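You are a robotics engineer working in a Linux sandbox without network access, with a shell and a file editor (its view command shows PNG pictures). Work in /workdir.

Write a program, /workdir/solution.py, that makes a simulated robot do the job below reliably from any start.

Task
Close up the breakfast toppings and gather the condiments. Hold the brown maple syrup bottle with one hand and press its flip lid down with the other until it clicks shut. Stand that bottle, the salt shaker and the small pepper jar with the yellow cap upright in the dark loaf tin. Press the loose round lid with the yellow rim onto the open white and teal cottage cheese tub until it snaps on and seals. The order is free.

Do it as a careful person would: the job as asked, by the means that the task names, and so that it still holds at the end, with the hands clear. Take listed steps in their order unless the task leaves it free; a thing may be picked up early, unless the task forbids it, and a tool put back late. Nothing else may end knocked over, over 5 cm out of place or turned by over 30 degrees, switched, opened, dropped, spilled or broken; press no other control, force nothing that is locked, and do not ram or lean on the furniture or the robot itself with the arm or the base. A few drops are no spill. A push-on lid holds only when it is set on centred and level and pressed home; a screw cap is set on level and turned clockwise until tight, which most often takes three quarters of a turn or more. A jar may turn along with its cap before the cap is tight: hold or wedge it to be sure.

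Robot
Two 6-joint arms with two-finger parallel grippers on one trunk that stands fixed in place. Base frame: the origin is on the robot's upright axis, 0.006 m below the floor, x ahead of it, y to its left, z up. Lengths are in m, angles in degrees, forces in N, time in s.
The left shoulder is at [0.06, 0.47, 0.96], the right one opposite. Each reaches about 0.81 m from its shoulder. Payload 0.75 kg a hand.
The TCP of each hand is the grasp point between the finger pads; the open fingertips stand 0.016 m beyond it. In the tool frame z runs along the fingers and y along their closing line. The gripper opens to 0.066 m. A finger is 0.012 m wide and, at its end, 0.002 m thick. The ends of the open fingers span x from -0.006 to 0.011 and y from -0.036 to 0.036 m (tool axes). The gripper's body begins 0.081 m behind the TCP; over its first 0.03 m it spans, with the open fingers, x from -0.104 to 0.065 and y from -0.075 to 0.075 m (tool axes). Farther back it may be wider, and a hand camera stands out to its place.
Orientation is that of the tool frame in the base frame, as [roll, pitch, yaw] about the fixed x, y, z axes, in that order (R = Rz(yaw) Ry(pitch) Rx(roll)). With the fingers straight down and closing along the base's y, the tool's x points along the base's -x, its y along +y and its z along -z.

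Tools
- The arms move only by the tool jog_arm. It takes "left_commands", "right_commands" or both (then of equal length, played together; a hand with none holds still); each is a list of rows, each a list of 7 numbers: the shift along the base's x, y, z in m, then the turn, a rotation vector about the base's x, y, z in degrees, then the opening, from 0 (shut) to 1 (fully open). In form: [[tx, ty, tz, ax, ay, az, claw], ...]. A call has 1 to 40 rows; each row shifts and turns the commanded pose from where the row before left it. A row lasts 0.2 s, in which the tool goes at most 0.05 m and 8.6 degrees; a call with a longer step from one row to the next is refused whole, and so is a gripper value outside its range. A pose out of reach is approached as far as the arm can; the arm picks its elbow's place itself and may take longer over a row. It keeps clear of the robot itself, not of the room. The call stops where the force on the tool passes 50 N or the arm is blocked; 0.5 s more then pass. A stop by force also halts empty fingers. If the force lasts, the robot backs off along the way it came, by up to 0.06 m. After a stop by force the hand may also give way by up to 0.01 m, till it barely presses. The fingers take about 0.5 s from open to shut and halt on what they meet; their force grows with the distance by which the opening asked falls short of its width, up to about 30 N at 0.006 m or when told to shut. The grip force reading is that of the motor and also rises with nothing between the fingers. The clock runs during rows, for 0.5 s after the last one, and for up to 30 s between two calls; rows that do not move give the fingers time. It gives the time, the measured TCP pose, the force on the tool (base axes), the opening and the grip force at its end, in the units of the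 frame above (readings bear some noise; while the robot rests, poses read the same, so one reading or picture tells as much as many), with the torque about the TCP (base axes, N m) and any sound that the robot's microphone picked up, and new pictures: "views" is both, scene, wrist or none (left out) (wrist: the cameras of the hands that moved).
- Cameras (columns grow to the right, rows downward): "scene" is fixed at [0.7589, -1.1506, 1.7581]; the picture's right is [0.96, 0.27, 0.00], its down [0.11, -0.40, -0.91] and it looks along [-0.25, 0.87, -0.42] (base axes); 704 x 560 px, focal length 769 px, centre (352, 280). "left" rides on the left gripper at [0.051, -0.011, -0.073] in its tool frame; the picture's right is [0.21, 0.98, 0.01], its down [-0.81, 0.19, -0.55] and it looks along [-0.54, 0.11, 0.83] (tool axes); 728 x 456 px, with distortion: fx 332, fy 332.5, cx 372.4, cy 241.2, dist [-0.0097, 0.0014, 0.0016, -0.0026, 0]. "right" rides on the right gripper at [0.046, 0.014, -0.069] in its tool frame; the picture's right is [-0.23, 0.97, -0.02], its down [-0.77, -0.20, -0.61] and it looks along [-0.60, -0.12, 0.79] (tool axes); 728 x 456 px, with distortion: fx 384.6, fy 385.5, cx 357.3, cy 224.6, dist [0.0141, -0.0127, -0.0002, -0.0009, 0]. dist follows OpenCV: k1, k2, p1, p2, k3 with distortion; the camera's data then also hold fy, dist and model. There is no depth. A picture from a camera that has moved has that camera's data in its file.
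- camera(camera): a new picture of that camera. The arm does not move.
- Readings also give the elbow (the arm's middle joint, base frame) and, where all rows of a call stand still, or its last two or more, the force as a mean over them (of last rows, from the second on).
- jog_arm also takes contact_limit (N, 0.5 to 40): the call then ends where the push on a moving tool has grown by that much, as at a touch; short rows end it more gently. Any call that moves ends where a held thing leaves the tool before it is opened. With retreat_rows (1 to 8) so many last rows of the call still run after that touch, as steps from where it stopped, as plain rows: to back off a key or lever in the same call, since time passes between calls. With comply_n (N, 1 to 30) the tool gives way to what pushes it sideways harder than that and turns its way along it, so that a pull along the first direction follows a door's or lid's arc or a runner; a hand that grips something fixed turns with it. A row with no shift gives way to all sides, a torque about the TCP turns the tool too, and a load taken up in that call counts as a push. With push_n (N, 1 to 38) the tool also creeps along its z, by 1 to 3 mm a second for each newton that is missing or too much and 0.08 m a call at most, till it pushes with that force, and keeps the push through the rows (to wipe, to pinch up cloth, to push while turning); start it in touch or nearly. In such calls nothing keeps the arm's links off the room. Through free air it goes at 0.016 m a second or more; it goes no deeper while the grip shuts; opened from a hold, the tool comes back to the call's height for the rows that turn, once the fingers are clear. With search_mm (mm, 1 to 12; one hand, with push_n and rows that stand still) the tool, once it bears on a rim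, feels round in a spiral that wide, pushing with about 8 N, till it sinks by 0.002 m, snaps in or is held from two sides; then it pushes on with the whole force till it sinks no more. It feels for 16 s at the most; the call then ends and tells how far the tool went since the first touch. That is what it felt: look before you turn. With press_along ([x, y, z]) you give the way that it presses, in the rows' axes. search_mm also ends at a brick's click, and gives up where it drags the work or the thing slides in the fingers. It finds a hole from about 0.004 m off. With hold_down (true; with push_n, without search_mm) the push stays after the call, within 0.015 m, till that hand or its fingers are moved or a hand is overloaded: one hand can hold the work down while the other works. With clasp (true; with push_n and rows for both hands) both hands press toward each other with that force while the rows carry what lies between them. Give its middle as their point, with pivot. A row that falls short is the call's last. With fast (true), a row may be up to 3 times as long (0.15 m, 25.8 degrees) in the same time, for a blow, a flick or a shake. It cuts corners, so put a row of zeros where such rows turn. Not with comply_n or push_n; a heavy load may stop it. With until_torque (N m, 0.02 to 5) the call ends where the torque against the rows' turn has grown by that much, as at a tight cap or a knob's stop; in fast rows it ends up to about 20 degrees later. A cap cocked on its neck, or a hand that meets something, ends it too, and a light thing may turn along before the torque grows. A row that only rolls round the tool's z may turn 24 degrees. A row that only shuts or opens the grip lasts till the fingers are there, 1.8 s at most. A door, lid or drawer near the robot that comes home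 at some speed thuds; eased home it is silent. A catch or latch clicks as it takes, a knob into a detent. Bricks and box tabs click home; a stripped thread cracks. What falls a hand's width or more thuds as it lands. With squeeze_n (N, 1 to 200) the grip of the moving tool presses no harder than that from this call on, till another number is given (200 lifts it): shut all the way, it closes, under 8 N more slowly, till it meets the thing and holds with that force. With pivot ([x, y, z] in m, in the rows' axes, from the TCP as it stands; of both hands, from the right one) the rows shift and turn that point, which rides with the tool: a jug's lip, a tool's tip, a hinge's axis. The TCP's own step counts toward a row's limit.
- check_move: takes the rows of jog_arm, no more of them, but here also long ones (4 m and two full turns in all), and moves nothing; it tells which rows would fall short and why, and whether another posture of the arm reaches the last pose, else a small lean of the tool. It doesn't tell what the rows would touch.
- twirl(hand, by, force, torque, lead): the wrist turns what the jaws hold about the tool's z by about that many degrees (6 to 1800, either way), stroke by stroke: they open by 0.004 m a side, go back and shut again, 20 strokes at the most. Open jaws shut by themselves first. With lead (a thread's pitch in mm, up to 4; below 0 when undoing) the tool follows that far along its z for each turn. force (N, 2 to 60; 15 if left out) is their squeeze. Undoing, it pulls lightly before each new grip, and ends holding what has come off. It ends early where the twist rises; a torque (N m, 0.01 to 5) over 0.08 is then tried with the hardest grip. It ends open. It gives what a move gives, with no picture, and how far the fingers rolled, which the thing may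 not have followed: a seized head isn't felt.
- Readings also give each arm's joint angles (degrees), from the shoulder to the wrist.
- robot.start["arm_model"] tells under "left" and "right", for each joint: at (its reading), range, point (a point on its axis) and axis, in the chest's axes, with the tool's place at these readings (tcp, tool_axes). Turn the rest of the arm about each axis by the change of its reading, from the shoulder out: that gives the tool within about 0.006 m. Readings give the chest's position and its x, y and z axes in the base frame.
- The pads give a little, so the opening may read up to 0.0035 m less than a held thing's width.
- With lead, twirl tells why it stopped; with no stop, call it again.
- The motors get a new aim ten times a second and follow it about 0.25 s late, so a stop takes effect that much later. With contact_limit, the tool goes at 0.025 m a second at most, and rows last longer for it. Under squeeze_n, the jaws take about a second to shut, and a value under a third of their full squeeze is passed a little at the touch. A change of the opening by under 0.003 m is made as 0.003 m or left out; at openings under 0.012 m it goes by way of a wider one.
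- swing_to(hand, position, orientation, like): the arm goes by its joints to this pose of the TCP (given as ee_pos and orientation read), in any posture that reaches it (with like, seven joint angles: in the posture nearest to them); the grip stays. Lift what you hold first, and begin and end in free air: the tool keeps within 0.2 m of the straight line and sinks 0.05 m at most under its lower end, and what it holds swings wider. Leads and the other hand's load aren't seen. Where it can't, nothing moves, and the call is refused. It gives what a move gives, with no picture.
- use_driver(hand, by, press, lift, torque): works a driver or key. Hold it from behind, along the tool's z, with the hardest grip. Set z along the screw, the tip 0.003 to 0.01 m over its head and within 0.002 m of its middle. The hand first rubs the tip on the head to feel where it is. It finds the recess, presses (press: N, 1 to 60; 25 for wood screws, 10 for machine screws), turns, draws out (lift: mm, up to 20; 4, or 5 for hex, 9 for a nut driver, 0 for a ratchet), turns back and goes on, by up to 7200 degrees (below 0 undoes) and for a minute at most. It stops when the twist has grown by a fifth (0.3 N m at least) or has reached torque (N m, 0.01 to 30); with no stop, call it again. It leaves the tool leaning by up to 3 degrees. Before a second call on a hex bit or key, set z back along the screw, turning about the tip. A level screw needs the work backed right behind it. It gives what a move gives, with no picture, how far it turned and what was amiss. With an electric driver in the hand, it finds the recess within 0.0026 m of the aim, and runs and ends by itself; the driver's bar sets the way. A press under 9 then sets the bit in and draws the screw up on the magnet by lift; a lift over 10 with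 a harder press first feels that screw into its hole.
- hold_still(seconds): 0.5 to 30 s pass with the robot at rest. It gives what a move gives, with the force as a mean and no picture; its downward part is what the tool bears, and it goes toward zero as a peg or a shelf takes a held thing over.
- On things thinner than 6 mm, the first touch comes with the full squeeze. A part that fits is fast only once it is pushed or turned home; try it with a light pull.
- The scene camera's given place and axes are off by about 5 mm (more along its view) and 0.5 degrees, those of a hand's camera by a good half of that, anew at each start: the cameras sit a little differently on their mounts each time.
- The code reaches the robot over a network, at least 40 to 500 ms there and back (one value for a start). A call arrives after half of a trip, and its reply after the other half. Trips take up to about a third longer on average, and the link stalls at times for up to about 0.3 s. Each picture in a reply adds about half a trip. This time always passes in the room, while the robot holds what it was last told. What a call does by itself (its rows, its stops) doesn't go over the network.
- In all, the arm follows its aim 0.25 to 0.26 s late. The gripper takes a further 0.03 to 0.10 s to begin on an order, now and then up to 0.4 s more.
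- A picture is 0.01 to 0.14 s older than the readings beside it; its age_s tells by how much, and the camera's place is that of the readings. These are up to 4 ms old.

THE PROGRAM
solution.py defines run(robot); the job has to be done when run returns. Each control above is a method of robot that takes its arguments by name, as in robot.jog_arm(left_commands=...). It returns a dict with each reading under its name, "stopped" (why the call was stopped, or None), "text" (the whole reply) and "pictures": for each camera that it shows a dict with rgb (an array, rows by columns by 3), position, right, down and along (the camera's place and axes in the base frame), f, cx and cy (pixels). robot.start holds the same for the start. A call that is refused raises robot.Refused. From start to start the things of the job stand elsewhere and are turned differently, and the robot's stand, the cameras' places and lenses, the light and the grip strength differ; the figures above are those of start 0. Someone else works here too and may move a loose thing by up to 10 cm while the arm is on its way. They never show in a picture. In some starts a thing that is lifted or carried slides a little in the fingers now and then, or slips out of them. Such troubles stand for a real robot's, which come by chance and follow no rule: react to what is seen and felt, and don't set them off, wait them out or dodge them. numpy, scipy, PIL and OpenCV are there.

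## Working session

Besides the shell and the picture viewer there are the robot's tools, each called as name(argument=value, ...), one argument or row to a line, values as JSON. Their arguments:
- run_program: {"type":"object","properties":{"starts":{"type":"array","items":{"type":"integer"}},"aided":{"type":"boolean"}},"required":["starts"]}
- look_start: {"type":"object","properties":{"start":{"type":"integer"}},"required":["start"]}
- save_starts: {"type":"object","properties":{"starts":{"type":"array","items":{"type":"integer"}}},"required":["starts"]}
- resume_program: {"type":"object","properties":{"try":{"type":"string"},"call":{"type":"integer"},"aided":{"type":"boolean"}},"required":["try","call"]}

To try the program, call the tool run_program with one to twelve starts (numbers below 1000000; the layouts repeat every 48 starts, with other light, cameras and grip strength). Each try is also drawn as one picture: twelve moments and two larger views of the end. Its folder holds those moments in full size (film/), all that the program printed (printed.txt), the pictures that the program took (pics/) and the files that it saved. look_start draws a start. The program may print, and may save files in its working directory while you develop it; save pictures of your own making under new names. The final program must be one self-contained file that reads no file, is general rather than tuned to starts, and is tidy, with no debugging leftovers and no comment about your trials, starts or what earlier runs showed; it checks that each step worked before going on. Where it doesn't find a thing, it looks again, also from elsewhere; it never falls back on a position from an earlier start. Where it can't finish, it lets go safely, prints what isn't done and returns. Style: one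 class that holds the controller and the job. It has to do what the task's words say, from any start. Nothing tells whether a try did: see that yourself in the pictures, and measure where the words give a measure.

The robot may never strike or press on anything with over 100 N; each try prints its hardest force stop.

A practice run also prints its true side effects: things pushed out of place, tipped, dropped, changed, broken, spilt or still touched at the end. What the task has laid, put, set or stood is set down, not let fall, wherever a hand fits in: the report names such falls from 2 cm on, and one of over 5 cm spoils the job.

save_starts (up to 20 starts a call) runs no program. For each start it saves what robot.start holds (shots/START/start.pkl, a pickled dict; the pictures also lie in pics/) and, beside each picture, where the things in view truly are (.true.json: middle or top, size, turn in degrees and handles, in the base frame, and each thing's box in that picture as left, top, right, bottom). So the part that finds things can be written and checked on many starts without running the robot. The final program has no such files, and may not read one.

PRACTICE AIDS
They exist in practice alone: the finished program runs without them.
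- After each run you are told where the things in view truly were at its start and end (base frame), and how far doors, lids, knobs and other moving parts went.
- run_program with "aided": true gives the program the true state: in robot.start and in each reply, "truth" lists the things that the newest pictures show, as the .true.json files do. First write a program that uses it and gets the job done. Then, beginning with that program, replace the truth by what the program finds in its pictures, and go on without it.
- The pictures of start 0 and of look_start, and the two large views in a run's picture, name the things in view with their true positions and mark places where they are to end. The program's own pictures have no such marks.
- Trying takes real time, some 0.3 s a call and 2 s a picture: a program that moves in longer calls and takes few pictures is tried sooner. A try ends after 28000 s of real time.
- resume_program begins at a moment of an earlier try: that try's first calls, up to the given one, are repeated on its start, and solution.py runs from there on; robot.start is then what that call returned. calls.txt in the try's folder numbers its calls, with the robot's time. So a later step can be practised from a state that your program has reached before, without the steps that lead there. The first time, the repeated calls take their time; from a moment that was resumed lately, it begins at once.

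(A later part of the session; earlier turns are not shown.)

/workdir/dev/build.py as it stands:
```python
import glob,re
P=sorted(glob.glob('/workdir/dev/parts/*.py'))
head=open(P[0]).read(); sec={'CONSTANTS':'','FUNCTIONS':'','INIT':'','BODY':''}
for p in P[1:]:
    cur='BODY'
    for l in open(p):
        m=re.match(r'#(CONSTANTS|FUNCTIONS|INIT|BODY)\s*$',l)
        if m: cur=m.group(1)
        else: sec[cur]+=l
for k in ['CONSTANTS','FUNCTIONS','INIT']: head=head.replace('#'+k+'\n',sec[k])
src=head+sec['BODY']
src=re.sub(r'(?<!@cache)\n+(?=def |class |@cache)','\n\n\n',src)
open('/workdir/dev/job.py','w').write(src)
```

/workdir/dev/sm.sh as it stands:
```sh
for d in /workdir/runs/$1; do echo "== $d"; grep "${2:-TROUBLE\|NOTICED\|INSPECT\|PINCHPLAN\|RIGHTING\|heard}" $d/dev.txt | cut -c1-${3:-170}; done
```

run_program(
  starts=[13,14,26,32],
  aided=true,
)

```text
start 13: the program ran to its end; ended at 401 s after 157 calls; force stops 0; side effects: none; picture: runs/039_start13/film.png
truly, at the start (base frame, m): maple flavor bottle middle [0.294, 0.184, 0.869], turned 65.0 degrees; maple flavor bottle flip lid middle [0.263, 0.198, 0.956], turned to 142.1 degrees (shut 0.0, open 150.0); loaf tin top [0.487, 0.174, 0.796], turned -37.0 degrees; spice jar middle [0.393, 0.363, 0.838], turned 119.0 degrees; salt shaker middle [0.243, -0.048, 0.834], turned -157.0 degrees; dairy tub middle [0.42, -0.169, 0.843], turned 94.0 degrees; lid middle [0.393, 0.363, 0.879], turned 119.0 degrees; lid middle [0.305, -0.136, 0.796], turned -59.0 degrees; loaf tin middle [0.487, 0.174, 0.824], turned -37.0 degrees; biscuit ring middle [0.635, 0.519, 0.828], turned -69.0 degrees; cereal bowl middle [0.583, -0.201, 0.821], turned -68.0 degrees; rolling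 pin middle [0.297, 0.669, 0.818], turned -59.0 degrees
truly, at the end (base frame, m): maple flavor bottle middle [0.447, 0.204, 0.873], turned -156.0 degrees; maple flavor bottle flip lid middle [0.447, 0.204, 0.954], turned to -0.0 degrees (shut 0.0, open 150.0); loaf tin top [0.487, 0.174, 0.796], turned -37.0 degrees; spice jar middle [0.488, 0.17, 0.842], turned -154.0 degrees; salt shaker middle [0.536, 0.133, 0.837], turned -174.0 degrees; dairy tub middle [0.42, -0.169, 0.843], turned 94.0 degrees; lid middle [0.488, 0.17, 0.883], turned -154.0 degrees; loaf tin middle [0.487, 0.174, 0.824], turned -37.0 degrees; lid middle [0.305, -0.136, 0.796], turned -59.0 degrees; cereal bowl middle [0.583, -0.201, 0.821], turned -68.0 degrees; flour ramekin middle [0.394, -0.407, 0.813], turned -32.0 degrees
truly, parts that move: maple flavor bottle flip lid turns from 0 (shut) to 150 (open) degrees: 142.1 at the start, -0 to 142.9 on the way, -0 at the end; island middle drawer slides from 0 (shut) to 370 (open) mm: 0 at the start, 0 to 0 on the way, 0 at the end
Trouble: a move fell short: stopped in row 4 (left hand): the held thing left the tool; the commanded pose is now the measured one
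gave up (dev)

start 14: the program ran to its end; ended at 407 s after 135 calls; force stops 0; side effects: none; picture: runs/039_start14/film.png
truly, at the start (base frame, m): maple flavor bottle middle [0.416, 0.189, 0.871], turned -25.0 degrees; maple flavor bottle flip lid middle [0.429, 0.216, 0.961], turned to 125.7 degrees (shut 0.0, open 150.0); spice jar middle [0.303, 0.03, 0.841], turned -48.0 degrees; salt shaker middle [0.4, 0.393, 0.832], turned 0.0 degrees; dairy tub middle [0.486, -0.112, 0.845], turned 84.0 degrees; lid middle [0.303, 0.03, 0.882], turned -48.0 degrees; lid middle [0.341, -0.1, 0.799], turned -137.0 degrees; loaf tin middle [0.57, 0.095, 0.827], turned 73.0 degrees; flour ramekin middle [0.352, -0.38, 0.816], turned -43.0 degrees; cereal bowl middle [0.601, -0.193, 0.824], turned -88.0 degrees
truly, at the end (base frame, m): maple flavor bottle middle [0.586, 0.151, 0.875], turned 172.0 degrees; maple flavor bottle flip lid middle [0.586, 0.152, 0.956], turned to -0.0 degrees (shut 0.0, open 150.0); loaf tin top [0.57, 0.095, 0.798], turned 73.0 degrees; spice jar middle [0.571, 0.094, 0.844], turned -116.0 degrees; salt shaker middle [0.559, 0.031, 0.836], turned 93.0 degrees; dairy tub middle [0.486, -0.112, 0.845], turned 84.0 degrees; lid middle [0.571, 0.094, 0.885], turned -116.0 degrees; loaf tin middle [0.57, 0.095, 0.827], turned 73.0 degrees; island middle drawer middle [0.451, 0.106, 0.666], slid to 0.0 (shut 0.0, open 0.369); lid middle [0.341, -0.1, 0.799], turned -137.0 degrees; glass batter bowl middle [0.827, 0.088, 0.853], turned -102.0 degrees; cereal bowl middle [0.601, -0.193, 0.824], turned -88.0 degrees; biscuit ring middle [0.627, 0.471, 0.83], turned -67.0 degrees
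truly, parts that move: maple flavor bottle flip lid turns from 0 (shut) to 150 (open) degrees: 125.7 at the start, -0 to 125.7 on the way, -0 at the end; island left drawer slides from 0 (shut) to 369 (open) mm: 0 at the start, 0 to 0 on the way, 0 at the end; island middle drawer slides from 0 (shut) to 369 (open) mm: 0 at the start, 0 to 0 on the way, 0 at the end
gave up (dev)

start 26: the program ran to its end; ended at 450 s after 184 calls; force stops 0; side effects: the hand isn't clear of yoghurt/cap; picture: runs/039_start26/film.png
truly, at the start (base frame, m): maple flavor bottle middle [0.362, 0.269, 0.863], turned 120.0 degrees; maple flavor bottle flip lid middle [0.34, 0.256, 0.957], turned to 105.9 degrees (shut 0.0, open 150.0); loaf tin top [0.581, 0.092, 0.79], turned 29.0 degrees; spice jar middle [0.335, 0.125, 0.832], turned 82.0 degrees; salt shaker middle [0.383, 0.062, 0.827], turned 163.0 degrees; dairy tub middle [0.42, -0.118, 0.837], turned 146.0 degrees; lid middle [0.335, 0.125, 0.874], turned 82.0 degrees; lid middle [0.307, -0.118, 0.791], turned -112.0 degrees; cereal bowl middle [0.529, -0.287, 0.816], turned -137.0 degrees; loaf tin middle [0.581, 0.092, 0.819], turned 29.0 degrees
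truly, at the end (base frame, m): maple flavor bottle middle [0.529, 0.062, 0.867], turned 129.0 degrees; maple flavor bottle flip lid middle [0.53, 0.062, 0.948], turned to -0.0 degrees (shut 0.0, open 150.0); loaf tin top [0.581, 0.092, 0.79], turned 29.0 degrees; spice jar middle [0.573, 0.084, 0.836], turned 13.0 degrees; salt shaker middle [0.629, 0.113, 0.831], turned 91.0 degrees; dairy tub middle [0.42, -0.118, 0.837], turned 146.0 degrees; lid middle [0.264, -0.115, 0.791], turned -109.0 degrees; island middle drawer middle [0.481, 0.058, 0.658], slid to 0.0 (shut 0.0, open 0.369); flour ramekin middle [0.297, -0.445, 0.808], turned -149.0 degrees; cereal bowl middle [0.529, -0.287, 0.816], turned -137.0 degrees; lid middle [0.573, 0.084, 0.877], turned 13.0 degrees; loaf tin middle [0.581, 0.092, 0.819], turned 29.0 degrees; teaspoon middle [0.446, -0.454, 0.793], turned -47.0 degrees
truly, parts that move: maple flavor bottle flip lid turns from 0 (shut) to 150 (open) degrees: 105.9 at the start, -0 to 106.9 on the way, -0 at the end; island middle drawer slides from 0 (shut) to 369 (open) mm: 0 at the start, 0 to 0 on the way, 0 at the end; island right drawer slides from 0 (shut) to 369 (open) mm: 0 at the start, 0 to 0 on the way, 0 at the end
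Trouble: a move fell short: out of reach
Trouble: a move fell short: out of reach
Trouble: a move fell short: out of reach
gave up (dev)

start 32: the program ran to its end; ended at 529 s after 221 calls; force stops 0; side effects: none; picture: runs/039_start32/film.png
truly, at the start (base frame, m): maple flavor bottle middle [0.304, 0.038, 0.866], turned 175.0 degrees; maple flavor bottle flip lid middle [0.301, 0.007, 0.956], turned to 128.4 degrees (shut 0.0, open 150.0); spice jar middle [0.353, 0.266, 0.836], turned 74.0 degrees; salt shaker middle [0.394, -0.068, 0.831], turned -99.0 degrees; dairy tub middle [0.442, -0.19, 0.84], turned -103.0 degrees; lid middle [0.353, 0.266, 0.877], turned 74.0 degrees; lid middle [0.333, -0.236, 0.794], turned -116.0 degrees; loaf tin middle [0.603, 0.092, 0.822], turned 52.0 degrees; cereal bowl middle [0.62, -0.34, 0.821], turned -98.0 degrees
truly, at the end (base frame, m): maple flavor bottle middle [0.563, 0.039, 0.87], turned 151.0 degrees; maple flavor bottle flip lid middle [0.563, 0.039, 0.951], turned to -0.0 degrees (shut 0.0, open 150.0); spice jar middle [0.598, 0.083, 0.839], turned 6.0 degrees; salt shaker middle [0.636, 0.132, 0.835], turned -7.0 degrees; dairy tub middle [0.442, -0.185, 0.84], turned -109.0 degrees; flour ramekin middle [0.288, -0.571, 0.811], turned -144.0 degrees
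truly, parts that move: maple flavor bottle flip lid turns from 0 (shut) to 150 (open) degrees: 128.4 at the start, -0 to 128.4 on the way, -0 at the end; island middle drawer slides from 0 (shut) to 369 (open) mm: 0 at the start, 0 to 0 on the way, 0 at the end
All done.
```

```bash
cd /workdir/dev; sh sm.sh '039*' '^counter\|TROUBLE\|NOTICED\|INSPECT\|PINCHPLAN\|RIGHTING'
```

```text
== /workdir/runs/039_start13
counter 0.7921645069345861 edge 0.21217866043026243 [1.     0.0087 0.    ] {'left': 40, 'right': 49}
TROUBLE RuntimeError('a move fell short: stopped in row 4 (left hand): the held thing left the tool; the commanded pose is now the measured one')
PINCHPLAN 107.3 right [ 0.2365 -0.346   0.7922] [-14.5  25.  -90. ]
TROUBLE RuntimeError('there is no room to pinch the lid')
== /workdir/runs/039_start14
counter 0.7936723371190344 edge 0.22982245915109728 [0.9997 0.0236 0.    ] {'left': 45, 'right': 37}
PINCHPLAN 40.4 right [ 0.2583 -0.3104  0.7937] [-13.65  25.   -90.  ]
TROUBLE RuntimeError('there is no room to pinch the lid')
== /workdir/runs/039_start26
counter 0.7864732111917905 edge 0.2619234669345283 [ 0.9954 -0.0958  0.    ] {'left': 44, 'right': 40}
PINCHPLAN 11.5 right [ 0.2733 -0.1126  0.7865] [-20.5  25.  -90. ]
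PINCHPLAN 10.2 right [ 0.2712 -0.1128  0.7865] [-20.5  25.  -90. ]
TROUBLE RuntimeError('a move fell short: out of reach')
PINCHPLAN 9.9 right [ 0.2715 -0.1128  0.7865] [-20.5  25.  -90. ]
TROUBLE RuntimeError('a move fell short: out of reach')
PINCHPLAN 10.1 right [ 0.2713 -0.1129  0.7865] [-20.5  25.  -90. ]
TROUBLE RuntimeError('a move fell short: out of reach')
PINCHPLAN 10.1 right [ 0.2713 -0.1129  0.7865] [-20.5  25.  -90. ]
TROUBLE RuntimeError('a move fell short: out of reach')
== /workdir/runs/039_start32
counter 0.7893632676212232 edge 0.2594988524716715 [ 0.9946 -0.1037  0.    ] {'left': 42, 'right': 43}
PINCHPLAN 14.3 right [ 0.2798 -0.0209  0.7894] [ -5.95  25.   -90.  ]
PINCHPLAN 6.6 right [ 0.2792 -0.0199  0.7894] [ -5.95  25.   -90.  ]
INSPECT lid [ 0.4351 -0.1916  0.8884] yaw-0 tilt6.7 fit0.80/0.75 s3.0 tub [ 0.437  -0.191   0.7894] yaw0 tilt0.0 fit0.61/0.61 s11.1 rel [-1.9 -0.6 99.1]
INSPECT lid [ 0.4352 -0.1899  0.8883] yaw-0 tilt5.9 fit0.80/0.75 s3.0 tub [ 0.437  -0.191   0.7894] yaw0 tilt0.0 fit0.61/0.61 s11.1 rel [-1.8  1.1 99. ]
INSPECT lid [ 0.4362 -0.1867  0.8859] yaw0 tilt0.4 fit0.80/0.75 s3.0 tub [ 0.437  -0.191   0.7894] yaw0 tilt0.0 fit0.61/0.61 s11.1 rel [-0.8  4.3 96.5]
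INSPECT lid [ 0.4366 -0.1866  0.8851] yaw0 tilt0.4 fit0.82/0.75 s3.0 tub [ 0.437  -0.191   0.7894] yaw0 tilt0.0 fit0.61/0.61 s11.1 rel [-0.4  4.4 95.7]
```

```bash
cd /workdir; ls; ls dev dev/parts; wc -l dev/parts/*; cat dev/final.sh dev/devsol.sh; cat solution.py; cat dev/sm.sh
```

```text
dev
pics
runs
shots
solution.py
start0
dev:
__pycache__
ba1.py
build.py
caltest.py
caltest2.py
cl.py
common.py
crops.py
devsol.sh
ed.py
exp.py
final.sh
fit1.py
fr.py
ft.py
full.py
gap.py
job.py
kin.py
last.sh
maps.py
mont.py
off.py
ov.py
parts
parts_bak1
pl.py
plat.py
play.py
play2.py
plot.py
prof.py
pt.py
pv.py
rec.py
resume.txt
servo.py
servo2.py
servo3.py
sm.sh
st.py
sv.py
sv2.py
tune.py
vis.py

dev/parts:
00_head.py
10_motion.py
15_body.py
20_calib.py
30_map.py
40_things.py
50_plan.py
60_carry.py
70_flap.py
80_lid.py
90_job.py
  178 dev/parts/00_head.py
   97 dev/parts/10_motion.py
   39 dev/parts/15_body.py
  188 dev/parts/20_calib.py
   94 dev/parts/30_map.py
  269 dev/parts/40_things.py
  245 dev/parts/50_plan.py
  238 dev/parts/60_carry.py
   85 dev/parts/70_flap.py
  204 dev/parts/80_lid.py
  107 dev/parts/90_job.py
 1744 total
cd /workdir/dev && python build.py && (cat job.py; printf '\n\ndef run(robot):\n    Job(robot).do()\n') > ../solution.py
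cd /workdir/dev && python build.py && cp full.py ../solution.py
import sys
sys.path.insert(0,'/workdir/dev')
from exp import go_on as run
for d in /workdir/runs/$1; do echo "== $d"; grep "${2:-TROUBLE\|NOTICED\|INSPECT\|PINCHPLAN\|RIGHTING\|heard}" $d/dev.txt | cut -c1-${3:-170}; done
```

```bash
cd /workdir/dev; cat parts/00_head.py parts/10_motion.py parts/15_body.py
```

```text
"""Shut the syrup bottle and the cheese tub, and gather the condiments in the loaf tin.

The hand cameras first survey the counter. Its speckled top ties all pictures together, which
gives the counter's height and the errors of the joints and cameras. Things are found by fitting
their outlines to the pictures, and every move is planned against what has been found.
"""
from functools import cache, partial
from itertools import combinations, product
from types import SimpleNamespace

import cv2
import numpy as np
from scipy import ndimage
from scipy.spatial.distance import cdist
from scipy.spatial.transform import Rotation

HANDS = ("left", "right")
OTHER = {"left": "right", "right": "left"}
SIDE = {"left": 1.0, "right": -1.0}
UP = np.array([0.0, 0.0, 1.0])
DEG = np.pi / 180

# The arms. Joints run from the waist to the wrist's roll.
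SHOULDER = {hand: (np.array([0.06, 0.47 * SIDE[hand], 0.96]), np.eye(3)) for hand in HANDS}
UPPER_ARM, FOREARM, HAND, ELBOW_SET = 0.30585, 0.3, 0.1997, 11.23 * DEG
JOINT_LOW = np.array([-150, -95, 22, -168, -99, -168]) * DEG
JOINT_HIGH = np.array([150, 65, 165, 168, 121, 168]) * DEG
JOINT_PLAY = np.array([0, 0.85, 0.36, 0, 0, 0]) * DEG
JOINT_SAG = np.array([0, -0.9, -0.3, 0, 0, 0]) * DEG
OPENING, FINGERTIP = 0.066, 0.016

# Unknowns of the calibration with their expected sizes. Each arm has six joint offsets, the sag
# of three joints, the shift and tilt of its foot, and the shift and turn of its camera. The scene
# camera's shift and turn and the counter's height follow.
ARM_SPREAD = np.r_[np.array([1, 0.7, 1, 3, 3, 3, 0.3, 0.3, 0.2]) * DEG, [0.003] * 3, [0.3 * DEG] * 2,
                   [0.0025] * 3, [0.2 * DEG] * 3]
SPREAD = np.r_[ARM_SPREAD, ARM_SPREAD, [0.007] * 3, [0.5 * DEG] * 3, 0.1]
UNKNOWNS = {"left": slice(0, 20), "right": slice(20, 40), "scene": slice(40, 46)}
USUAL_COUNTER = 0.86
#CONSTANTS

def require(condition, trouble):
    if not condition:
        raise RuntimeError(trouble)


def first(option):
    return option[0]


def unit(vector):
    vector = np.asarray(vector, float)
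    return vector / np.linalg.norm(vector, axis=-1, keepdims=True)


def wrap(angle):
    return (angle + np.pi) % (2 * np.pi) - np.pi


def heading(angle):
    """Level unit vector(s) at an angle from the base's x axis."""
    return np.stack([np.cos(angle), np.sin(angle), np.zeros_like(angle)], -1)


def bearing(vector):
    return np.arctan2(vector[..., 1], vector[..., 0])


def rot_y(angle):
    c, s = np.cos(angle), np.sin(angle)
    return np.array([[c, 0, s], [0, 1.0, 0], [-s, 0, c]])


def rot_z(angle):
    c, s = np.cos(angle), np.sin(angle)
    return np.array([[c, -s, 0], [s, c, 0], [0, 0, 1.0]])


def rotation(vector):
    return cv2.Rodrigues(np.asarray(vector, float))[0]


def turn_between(start, end):
    return Rotation.from_matrix(end @ start.T).as_rotvec()


def tool_axes(yaw, lean, roll=0.0):
    """Fingers down, leant forward towards the heading `yaw`, then rolled about themselves."""
    return rot_z(yaw) @ rot_y(np.pi - lean) @ rot_z(roll)


def elbow(shoulder, q):
    return shoulder[0] + UPPER_ARM * shoulder[1] @ rot_z(q[0]) @ rot_y(q[1] + ELBOW_SET)[:, 2]


def forward(shoulder, q):
    """Position and axes of the tool at the joint angles q."""
    forearm = shoulder[1] @ rot_z(q[0]) @ rot_y(q[1] + q[2])
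    axes = forearm @ rot_z(q[3]) @ rot_y(q[4]) @ rot_z(q[5])
    return elbow(shoulder, q) + FOREARM * forearm[:, 2] + HAND * axes[:, 2], axes


def jacobian(shoulder, q):
    """The shift and turn of the tool for a turn of each joint."""
    position, axes = forward(shoulder, q)
    moved = (forward(shoulder, q + step) for step in 1e-5 * np.eye(6))
    return np.array([np.r_[there - position, turn_between(axes, turned)] for there, turned in moved]).T / 1e-5


def inverse(shoulder, position, axes, bend=1):
    """Joint angles for a tool pose with the wrist bent to the side `bend`, or None."""
    wrist = (position - HAND * axes[:, 2] - shoulder[0]) @ shoulder[1]
    cosine = (wrist @ wrist - UPPER_ARM**2 - FOREARM**2) / (2 * UPPER_ARM * FOREARM)
    if abs(cosine) > 1:
        return None
    fold = np.arccos(cosine)
    lift = np.arctan2(np.hypot(*wrist[:2]), wrist[2]) - np.arctan2(
        FOREARM * np.sin(fold), UPPER_ARM + FOREARM * cosine)
    m = (shoulder[1] @ rot_z(bearing(wrist)) @ rot_y(lift + fold)).T @ axes
    s = np.sign(bend)
    q = np.array([bearing(wrist), lift - ELBOW_SET, fold + ELBOW_SET,
                  np.arctan2(s * m[1, 2], s * m[0, 2]), s * np.arccos(min(m[2, 2], 1.0)),
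                  np.arctan2(s * m[2, 1], -s * m[2, 0])])
    return q if (q > JOINT_LOW).all() and (q < JOINT_HIGH).all() else None


def project(view, points):
    """Pixels (column, row) of points of the base frame; far outside for what is out of sight."""
    local = (points - view.position) @ view.axes
    depth = np.maximum(local[..., 2], 1e-4)
    x, y = np.clip(local[..., 0] / depth, -1.7, 1.7), np.clip(local[..., 1] / depth, -1.2, 1.2)
    k1, k2, p1, p2, k3 = view.distortion
    r = x * x + y * y
    radial = 1 + r * (k1 + r * (k2 + r * k3))
    return np.stack([x * radial + 2 * p1 * x * y + p2 * (r + 2 * x * x),
                     y * radial + p1 * (r + 2 * y * y) + 2 * p2 * x * y],
                    -1) * view.lens.diagonal()[:2] + view.lens[:2, 2]


def rays(view, pixels):
    """Unit directions in the base frame along which pixels look."""
    pixels = np.asarray(pixels, float).reshape(-1, 1, 2)
    flat = cv2.undistortPoints(pixels, view.lens, view.distortion).reshape(-1, 2)
    return unit(np.c_[flat, np.ones(len(flat))]) @ view.axes.T


def on_level(origin, directions, height):
    """Where rays meet a level plane."""
    return origin + directions * (height - origin[..., 2:]) / directions[..., 2:]


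def level_grid(low, high, step, height):
    x, y = np.meshgrid(np.arange(low[0], high[0], step), np.arange(low[1], high[1], step),
                       indexing="ij")
    return np.stack([x, y, np.full_like(x, height)], -1)


def sample(image, pixels):
    """The image at a two-dimensional array of pixels; zero outside."""
    return cv2.remap(image, pixels.astype(np.float32), None, cv2.INTER_LINEAR)

#FUNCTIONS

class Job:
    """The controller of both arms and the job that they do."""

    def __init__(self, robot):
        self.robot = robot
        self.reading = robot.start
        self.heard = ""
        self.aim = {hand: self.joints(hand) for hand in HANDS}
        self.play = {hand: np.zeros(6) for hand in HANDS}
        self.opening = {hand: min(robot.start[hand + "_width"], OPENING) for hand in HANDS}
        self.errors = np.zeros(len(SPREAD))
        self.shoulder = dict(SHOULDER)
        self.views = []
        self.ties = []
#INIT

    # ---------------------------------------------------------------- moving the arms

    def joints(self, hand):
        """The joint angles as read, counted the same way for both arms."""
        q = np.delete(self.reading[hand + "_joint angles"], 2) * DEG
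        q[[0, 3, 5]] *= -SIDE[hand]
        return q

    def posture(self, hand):
        """The true joint angles."""
        q = self.joints(hand)
        return q + self.joint_errors(hand, q)

    def pose(self, hand):
        return forward(self.shoulder[hand], self.posture(hand))

    def rows_for(self, hand, path, sag):
        """Rows that lead through true postures, allowing for the joints' sag and sticking."""
        last = self.posture(hand)
        sag = self.aim[hand] - self.joints(hand) - self.play[hand] if sag is None else sag
        rows = []
        for q in path:
            moving = np.abs(q - last) > 0.08 * DEG
            self.play[hand] = np.where(moving, np.sign(q - last) * JOINT_PLAY, self.play[hand])
            last = np.where(moving, q, last)
            aim = q - self.joint_errors(hand, q) + sag + self.play[hand]
            here, here_axes = forward(SHOULDER[hand], self.aim[hand])
            there, there_axes = forward(SHOULDER[hand], aim)
            step = np.r_[there - here, turn_between(here_axes, there_axes) / DEG]
            parts = 1 + int(max(np.linalg.norm(step[:3]) / 0.049, np.linalg.norm(step[3:]) / 8.4))
            rows += [[*map(float, step / parts), float(self.opening[hand] / OPENING)]] * parts
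            self.aim[hand] = aim
        return rows

    def follow(self, paths, rest=0, sag=None, **options):
        """Play paths of postures, one for each hand that moves. True if they ran to their end."""
        rows = {hand: self.rows_for(hand, path, sag) for hand, path in paths.items()}
        count = max(max(map(len, rows.values())) + rest, 1)
        for hand, own in rows.items():
            own += [[0.0] * 6 + [float(self.opening[hand] / OPENING)]] * (count - len(own))
        for done in range(0, count, 40):
            commands = {hand + "_commands": own[done:done + 40] for hand, own in rows.items()}
            self.reading = self.robot.jog_arm(**commands, **options)
            self.heard += self.reading["text"].partition("heard:")[2].partition("\n")[0]
            if self.reading["stopped"] or "out of reach" in self.reading["text"]:
                for hand in paths:
                    self.aim[hand], self.play[hand] = self.joints(hand), np.zeros(6)
                return False
        return True

    def relax(self, hand):
        """Take back whatever push the arm exerts."""
        self.play[hand] = np.zeros(6)
        self.follow({hand: [self.posture(hand)]}, sag=JOINT_SAG)

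    def joint_path(self, hand, start, end, step=0.04):
        """Postures evenly spaced in the joints, at most `step` of tool travel apart."""
        poses = [forward(self.shoulder[hand], q) for q in np.linspace(start, end, 9)]
        travel = max(max(np.linalg.norm(b[0] - a[0]), 0.32 * np.linalg.norm(turn_between(a[1], b[1])))
                     for a, b in zip(poses, poses[1:]))
        return list(np.linspace(start, end, 2 + int(8 * travel / step))[1:])

    def straight_path(self, hand, start, position, axes=None, step=0.02):
        """Postures along a straight line of the tool, or None where the arm cannot follow it."""
        here, here_axes = forward(self.shoulder[hand], start)
        turn = np.zeros(3) if axes is None else turn_between(here_axes, axes)
        count = 1 + int(max(np.linalg.norm(position - here), 0.2 * np.linalg.norm(turn)) / step)
        path = [start]
        for part in np.arange(1, count + 1) / count:
            q = inverse(self.shoulder[hand], here + part * (position - here), rotation(part * turn) @ here_axes, start[4])
            if q is None or np.abs(q - path[-1]).max() > 30 * DEG:
                return None
            path.append(q)
        return path[1:]

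    def settle(self, hand, goal, tolerance=0.0012):
        """Nudge the tool to its pose in a posture, sparing the big joints, which stick the most."""
        position, axes = forward(self.shoulder[hand], goal)
        weights = np.repeat([1, 0.04], 3)
        for _ in range(3):
            q, (here, here_axes) = self.posture(hand), self.pose(hand)
            miss = weights * np.r_[position - here, turn_between(here_axes, axes)]
            if np.linalg.norm(miss) < tolerance:
                return
            slopes = weights[:, None] * jacobian(self.shoulder[hand], q)
            for used in ([0, 3, 4, 5], [0, 2, 3, 4, 5], [0, 1, 2, 3, 4, 5]):
                change = np.linalg.lstsq(slopes[:, used], miss, rcond=0.02)[0]
                if np.linalg.norm(miss - slopes[:, used] @ change) < 0.7 * tolerance:
                    break
            q[used] += change
            self.move(hand, [q], rest=2)

    def set_fingers(self, hand, opening, rest=3, **options):
        self.opening[hand] = float(np.clip(opening, 0, OPENING))
        self.follow({hand: []}, rest, **options)
        return self.reading[hand + "_width"]
#CONSTANTS

# The hand as balls (x, y, z, radius) in the tool frame. A finger is given by cross-sections: z, its
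# span in x and its span in y from the pad outwards.
FINGER = np.array([
    (x, (inner + outer) / 2, z, (outer - inner) / 2 + 0.0008)
    for z, low, high, inner, outer in (
        (0.014, -0.004, 0.008, 0.0, 0.003), (0.008, -0.007, 0.010, 0.001, 0.006),
        (0.0, -0.011, 0.012, 0.002, 0.009), (-0.012, -0.017, 0.015, 0.003, 0.014),
        (-0.027, -0.025, 0.019, 0.004, 0.021), (-0.045, -0.034, 0.023, 0.004, 0.027),
        (-0.064, -0.030, 0.018, 0.003, 0.024))
    for x in np.linspace(low + (outer - inner) / 2, high - (outer - inner) / 2, 3)])
PALM = np.array(
    [(x, y, -0.086, 0.017) for x in (-0.021, 0.008) for y in np.linspace(-0.064, 0.064, 6)]
    + [(x, y, z, 0.018) for x, z in ((-0.092, -0.111), (-0.066, -0.121)) for y in (-0.012, 0.012)]
    + [(-0.006, 0.0, z, 0.037) for z in (-0.122, -0.16, -0.2)])
#INIT
        self.mount = {}
        for hand in HANDS:
            position, axes = forward(SHOULDER[hand], self.joints(hand))
            self.mount[hand] = (robot.start["pictures"][hand]["position"] - position) @ axes
#BODY

    def hand_balls(self, hand, opening):
        """Both fingers, the camera and the palm, in the tool frame."""
        finger = FINGER + [0, opening / 2, 0, 0]
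        camera = [*(self.mount[hand] + [0.005, 0, -0.008]), 0.015]
        return np.vstack([finger, finger * [1, -1, 1, 1], camera, PALM])

    def arm_balls(self, hand, q, opening):
        """The hand, the forearm, the upper arm and the arm's foot, in the base frame."""
        shoulder = self.shoulder[hand]
        position, axes = forward(shoulder, q)
        balls, bend = self.hand_balls(hand, opening), elbow(shoulder, q)
        balls[:, :3] = position + balls[:, :3] @ axes.T
        parts = np.arange(1, 7)[:, None] / 6
        forearm = balls[-1] + parts * ([*bend, 0.045] - balls[-1])
        upper = forearm[-1] + parts * ([*shoulder[0], 0.06] - forearm[-1])
        return np.vstack([balls, forearm, upper, [*(shoulder[0] - 0.09 * UP), 0.085]])
```

```bash
cd /workdir/dev; cat parts/20_calib.py parts/30_map.py
```

```text
    # ---------------------------------------------------------------- pictures and calibration

    @property
    def counter(self):
        return USUAL_COUNTER + self.errors[-1]

    def joint_errors(self, hand, q, errors=None):
        """By how much the true joint angles exceed those that are read."""
        e = (self.errors if errors is None else errors)[UNKNOWNS[hand]]
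        upper, fore = np.sin(q[1] + ELBOW_SET), np.sin(q[1] + q[2])
        wrist = fore * np.cos(q[3]) * np.cos(q[4]) + np.cos(q[1] + q[2]) * np.sin(q[4])
        return e[:6] + [0, e[6] * (upper + 0.6 * fore), e[7] * fore, 0, e[8] * wrist, 0]

    @staticmethod
    def true_shoulder(hand, errors):
        e = errors[UNKNOWNS[hand]]
        return SHOULDER[hand][0] + e[9:12], rotation([e[12], e[13], 0])

    def camera_pose(self, view, errors):
        """Where a picture was truly taken from, given the calibration `errors`."""
        e = errors[UNKNOWNS[view.camera]]
        position, axes = view.told
        if view.camera != "scene":
            q = view.joints[view.camera]
            read_at, read_axes = forward(SHOULDER[view.camera], q)
            true_at, true_axes = forward(self.true_shoulder(view.camera, errors),
                                         q + self.joint_errors(view.camera, q, errors))
            turn = true_axes @ read_axes.T
            position, axes = true_at + turn @ (position - read_at), turn @ axes
        return position + axes @ e[-6:-3], axes @ rotation(e[-3:])

    def make_view(self, camera, picture):
        axes = np.array([picture["right"], picture["down"], picture["along"]]).T
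        view = SimpleNamespace(
            camera=camera, rgb=np.ascontiguousarray(picture["rgb"], np.uint8),
            told=(np.array(picture["position"], float), Rotation.from_matrix(axes).as_matrix()),
            lens=np.array([[picture["f"], 0, picture["cx"] - 0.5],
                           [0, picture.get("fy", picture["f"]), picture["cy"] - 0.5], [0, 0, 1]]),
            distortion=np.array(picture.get("dist", np.zeros(5)), float),
            joints={hand: self.joints(hand) for hand in HANDS},
            widths={hand: self.reading[hand + "_width"] for hand in HANDS})
        view.position, view.axes = self.camera_pose(view, self.errors)
        view.free = self.free_range(view)
        return view

    def free_range(self, view):
        """How far a picture sees before an arm is in the way, for every fourth row and column."""
        rows, columns = np.mgrid[0:view.rgb.shape[0]:4, 0:view.rgb.shape[1]:4]
        sights = rays(view, np.stack([columns, rows], -1)).astype(np.float32)
        free = np.full(len(sights), 9, np.float32)
        for hand, q in view.joints.items():
            for ball in self.arm_balls(hand, q + self.joint_errors(hand, q), view.widths[hand]):
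                distance = np.linalg.norm(ball[:3] - view.position)
                if distance > 1.2 * ball[3]:
                    width = np.arcsin(1.15 * ball[3] / distance) + 1.2 * DEG
                    behind = sights @ (ball[:3] - view.position) > distance * np.cos(width)
                    free[behind & (free > distance)] = distance
        return cv2.morphologyEx(free.reshape(rows.shape), cv2.MORPH_OPEN, np.ones((5, 5)))

    def find_speckles(self, view):
        """Feature points of a picture, found after it is redrawn as the counter from above."""
        if view.camera == "scene":
            step, low, high = 0.002, (0.19, -0.9), (1.0, 0.9)
        else:
            reach = np.clip(1.4 * (view.position[2] - self.counter), 0.25, 0.5)
            step, low, high = 0.0012, view.position[:2] - reach, view.position[:2] + reach
            low[0], high[0] = max(low[0], PLATFORM_FRONT - 0.3 * abs(self.inward[1])), max(high[0], 0.3)
        grid = level_grid(low, high, step, self.counter)
        grey = sample(cv2.cvtColor(view.rgb, cv2.COLOR_RGB2GRAY), project(view, grid))
        mask = cv2.erode(np.uint8((cv2.medianBlur(grey, 9) > 55) & (grid @ self.inward > self.edge)), np.ones((11, 11)))
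        sift = cv2.SIFT_create(2000, contrastThreshold=0.012, enable_precise_upscale=True)
        points = list({point.pt: point for point in sift.detect(grey, mask)}.values())
        for point in points:
            point.angle = 0
        points, view.looks = sift.compute(grey, points) if points else ((), None)
        view.spots = np.array([point.pt[::-1] for point in points]).reshape(-1, 2) * step + low
        spots = np.c_[view.spots, np.full(len(points), self.counter)]
        view.sights = unit(spots - view.position) @ view.axes

    def tie(self, view, earlier, slack):
        """Record the speckles that a picture shares with earlier ones."""
        self.find_speckles(view)
        for old in earlier:
            if min(len(view.spots), len(old.spots)) < 15:
                continue
            unlike = ((view.looks**2).sum(1)[:, None] + (old.looks**2).sum(1)
                      - 2 * view.looks @ old.looks.T)
            a, b = view.spots.astype(np.float32), old.spots.astype(np.float32)
            unlike[(a**2).sum(1)[:, None] + (b**2).sum(1) - 2 * a @ b.T > slack**2] = 1e6
            rows, best = np.arange(len(a)), unlike.argmin(1)
            least = unlike[rows, best]
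            mutual = least <= unlike.min(0)[best]
            unlike[rows, best] = 1e6
            rows = rows[mutual & (least < 0.6 * unlike.min(1)) & (least < 80000)]
            if len(rows) < 15:
                continue
            _, fits = cv2.findHomography(a[rows], b[best[rows]], cv2.RANSAC, 0.0015)
            rows = rows[fits.ravel() > 0]
            if len(rows) >= 15 and a[rows].std(0).max() > 0.025:
                rows = rows[np.linspace(0, len(rows) - 1, min(len(rows), 50)).astype(int)]
                self.ties.append((view, old, view.sights[rows], old.sights[best[rows]]))

    def calibrate(self, tolerances=(2, 1, 1)):
        """Find the errors that make tied speckles fall on the same spot of the counter."""
        count = len(SPREAD)
        for tolerance in tolerances:
            normal, gradient = np.diag(SPREAD**-2.0), self.errors / SPREAD**2
            for view in self.views:
                view.slopes = self.camera_slopes(view)
            for a, b, sights_a, sights_b in self.ties:
                miss, effects, spread = 0, 0, 0.0002**2 * np.eye(2)
                for sign, view, sights in ((1, a, sights_a), (-1, b, sights_b)):
                    ray = sights @ view.axes.T
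                    spot = on_level(view.position, ray, self.counter)
                    arm, run = spot - view.position, ray[:, :2] / ray[:, 2:]
                    shift = np.concatenate([np.tile(np.eye(2), (len(ray), 1, 1)), -run[..., None]], 2)
                    slope = np.concatenate([shift, np.cross(arm[:, None], shift)], 2) @ view.slopes
                    slope[..., -1] = run
                    miss, effects = miss + sign * spot[:, :2], effects + sign * slope
                    blur = 0.7 * np.linalg.norm(arm, axis=1) / view.lens[0, 0]
                    spread = spread + blur[:, None, None]**2 * shift @ shift.transpose(0, 2, 1)
                whiten = np.linalg.inv(np.linalg.cholesky(spread))
                miss = whiten @ miss[..., None]
                trust = (1 + (miss**2).sum(1, keepdims=True) / tolerance**2)**-0.5
                effects = (trust * whiten @ effects).reshape(-1, count)
                normal += effects.T @ effects
                gradient += effects.T @ (trust * miss).ravel()
            self.errors = self.errors - np.linalg.solve(normal, gradient)
            for view in self.views:
                view.position, view.axes = self.camera_pose(view, self.errors)
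        self.shoulder = {hand: self.true_shoulder(hand, self.errors) for hand in HANDS}

    def camera_slopes(self, view):
        """How the shift and turn of a camera depend on each unknown of the calibration."""
        slopes, step = np.zeros((6, len(SPREAD))), 1e-5
        for index in range(len(SPREAD))[UNKNOWNS[view.camera]]:
            errors = self.errors.copy()
            errors[index] += step
            position, axes = self.camera_pose(view, errors)
            turn = axes @ view.axes.T
            slopes[:, index] = np.r_[position - view.position, turn[2, 1], turn[0, 2], turn[1, 0]] / step
        return slopes

    def calibrate_anew(self):
        """Calibrate roughly, then tie the pictures again as they look with that correction."""
        for slack, tolerances in ((0.2, (100, 50, 20, 10, 5, 2)), (0.02, (3, 2, 1, 1, 1))):
            self.ties = []
            for number, view in enumerate(self.views):
                self.tie(view, self.views[:number], slack)
            self.calibrate(tolerances)
        for view in self.views:
            view.free = self.free_range(view)

    def take_pictures(self, hands, scene=False):
        self.follow({hand: [] for hand in hands}, views="both" if scene else "wrist")
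        return [self.make_view(*item) for item in self.reading["pictures"].items()]

    def survey(self, aside):
        """Picture the counter from above, with both arms sweeping round the bearing `aside`."""
        for number, pair in enumerate(zip(SURVEY, SURVEY[::-1])):
            paths = {}
            for hand, (angle, radius, turn, lean, roll) in zip(HANDS, pair):
                side = SIDE[hand] * DEG
                position = SHOULDER[hand][0] + radius * heading(aside + angle * side)
                position[2] = SURVEY_HEIGHT
                axes = tool_axes(aside + (angle + turn) * side, lean * DEG, roll * side)
                paths[hand] = self.joint_path(hand, self.posture(hand), inverse(SHOULDER[hand], position, axes))
            self.follow(paths)
            self.views += self.take_pictures(HANDS, scene=number in (0, len(SURVEY) - 1))
        self.calibrate_anew()
        self.map_counter()

    def raise_hands(self):
        rise = {}
        for hand in HANDS:
            q, position = self.posture(hand), self.pose(hand)[0]
            self.opening[hand] = OPENING
            rise[hand] = (self.straight_path(hand, q, position + 0.05 * UP)
                          or self.joint_path(hand, q, q - [0, 8 * DEG, 0, 0, 0, 0]))
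        self.follow(rise)
#CONSTANTS

# Survey poses of the left hand: bearing and distance from its shoulder, then turn, lean and roll.
SURVEY = ((-60, 0.3, 0, 30, -100), (-45, 0.3, -60, 30, -100), (-30, 0.2, 0, 30, -100),
          (-10, 0.4, 55, 42, -50), (-15, 0.3, 0, 15, 50), (-50, 0.52, 0, 42, 155), (0, 0.2, 0, 30, 100),
          (45, 0.3, 0, 45, 150), (60, 0.4, 0, 30, 100), (45, 0.2, 0, 15, 50))
SURVEY_HEIGHT = 1.25
#CONSTANTS

# The map of the counter: its corners and the size of a cell. Things that are no part of the job
# are taken to be at most as high as CLUTTER_HEIGHT.
MAP_LOW, MAP_HIGH, CELL, CLUTTER_HEIGHT = np.array([-0.05, -1.15]), np.array([0.9, 1.15]), 0.0025, 0.09
#FUNCTIONS

def blur(image, width):
    return cv2.GaussianBlur(image, (0, 0), width)


def on_map(layer, points):
    """A layer of the counter's map at any number of points."""
    cells = np.rint((points[..., :2] - MAP_LOW) / CELL).astype(int)
    return layer[cells[..., 0].clip(0, layer.shape[0] - 1), cells[..., 1].clip(0, layer.shape[1] - 1)]

#INIT
        self.grey = {}
        self.clutter = None
        self.inward, self.edge = heading(0.0), PLATFORM_FRONT
#BODY

    # ---------------------------------------------------------------- the counter

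    def find_bare(self, views, grid):
        """For each view, the cells of the map in which it sees the bare counter.

        Those have the counter's colour, and speckles that lie alike in a view from elsewhere.
        """
        layers, window = [], (9, 9)
        for view in views:
            pixels, sight = project(view, grid), unit(grid - view.position).astype(np.float32)
            seen = (sample(view.free, pixels / 4) > 8) & (sight[..., 2] < -0.3)
            colour = sample(blur(view.rgb.astype(np.float32), 0.6), pixels)
            light = np.log(colour.mean(2) + 20)
            slope = np.array(np.gradient(blur(light, 0.7) - blur(light, 2.5)))
            slope *= seen / np.sqrt((slope**2).sum(0) + 0.003**2)
            layers.append(SimpleNamespace(seen=seen, slope=slope, run=sight[..., :2] / sight[..., 2:],
                                          colour=cv2.medianBlur(colour, 5), likeness=0 * light))
        for a, b in combinations(layers, 2):
            if (a.seen & b.seen).sum() > 500:
                xx, yy = (cv2.blur(both, window) for both in a.slope * b.slope)
                xy = cv2.blur(a.slope[0] * b.slope[1] + a.slope[1] * b.slope[0], window)
                likeness = (xx + yy - cv2.magnitude(xx - yy, xy)) * (cv2.magnitude(*cv2.split(a.run - b.run)) > 0.2)
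                a.likeness, b.likeness = np.maximum(a.likeness, likeness), np.maximum(b.likeness, likeness)
        for camera in UNKNOWNS:
            colours = np.vstack([layer.colour[layer.likeness > 0.6]
                                 for view, layer in zip(views, layers) if view.camera == camera])
            self.grey[camera] = np.median(colours, 0) if len(colours) > 500 else np.full(3, 140, np.float32)
        bare = []
        for view, layer in zip(views, layers):
            tint = layer.colour / self.grey[view.camera]
            fits = ((blur(layer.likeness, 1.5) > 0.38) & (np.ptp(tint, axis=2) < 0.2)
                    & (np.abs(tint.mean(2) - 0.95) < 0.45))
            bare.append(cv2.morphologyEx(fits.astype(np.uint8), cv2.MORPH_OPEN, np.ones((7, 7))))
        return bare

    def map_counter(self):
        """Find how high things may stand in each cell of the map, and the counter's front edge."""
        grid = level_grid(MAP_LOW, MAP_HIGH, CELL, self.counter)
        bare = self.find_bare(self.views, grid)
        heights = np.full(grid[::2, ::2].shape[:2], CLUTTER_HEIGHT, np.float32)
        for height in np.arange(CLUTTER_HEIGHT - 0.015, -0.001, -0.015):
            points = grid[::2, ::2] + height * UP
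            heights[sum(on_map(own, on_level(view.position, points - view.position, self.counter))
                        for view, own in zip(self.views, bare)) > 1] = max(height, 0)
        self.clutter = cv2.resize(cv2.medianBlur(heights, 3), grid.shape[1::-1], interpolation=cv2.INTER_NEAREST)
        self.find_edge(grid)

    def find_edge(self, grid):
        """Find the front edge roughly as the border of the bare cells, then as a step to the dark."""
        labels, _ = ndimage.label(ndimage.binary_opening(self.clutter < 0.001, np.ones((9, 9))))
        spots = grid[labels == np.bincount(labels[labels > 0]).argmax()][::7]
        angles = np.arange(-60, 61) * DEG
        depths = spots @ heading(angles).T
        edges = np.percentile(depths, 0.5, axis=0)
        best = (depths < edges + 0.03).sum(0).argmax()
        angle, edge = angles[best], edges[best]
        anchor = spots[depths[:, best] < edge + 0.01].mean(0)
        for reach in (1, 0.2):
            turns, shifts = (part.ravel() * reach for part in np.mgrid[-1:1:21j, -1:1:21j])
            inward = heading(angle + 2.5 * DEG * turns)[:, None]
            centres = anchor + 0.025 * shifts[:, None, None] * inward
            points = centres + np.cross(UP, inward) * np.linspace(-0.7, 0.7, 140)[:, None]
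            step = np.zeros(len(points))
            for view in self.views:
                if (view.position - anchor) @ heading(angle) > 0:
                    light = np.minimum(view.rgb[..., 1] / self.grey[view.camera][1], 0.9).astype(np.float32)
                    inner, outer = (sample(light, project(view, points + side * (0.001 + 0.002 * reach) * inward))
                                    for side in (1, -1))
                    step += ((inner - outer) * (inner * outer > 0)).sum(1)
            anchor, angle = centres[step.argmax(), 0], bearing(inward[step.argmax(), 0])
        self.inward = heading(angle)
        self.edge = anchor @ self.inward
```

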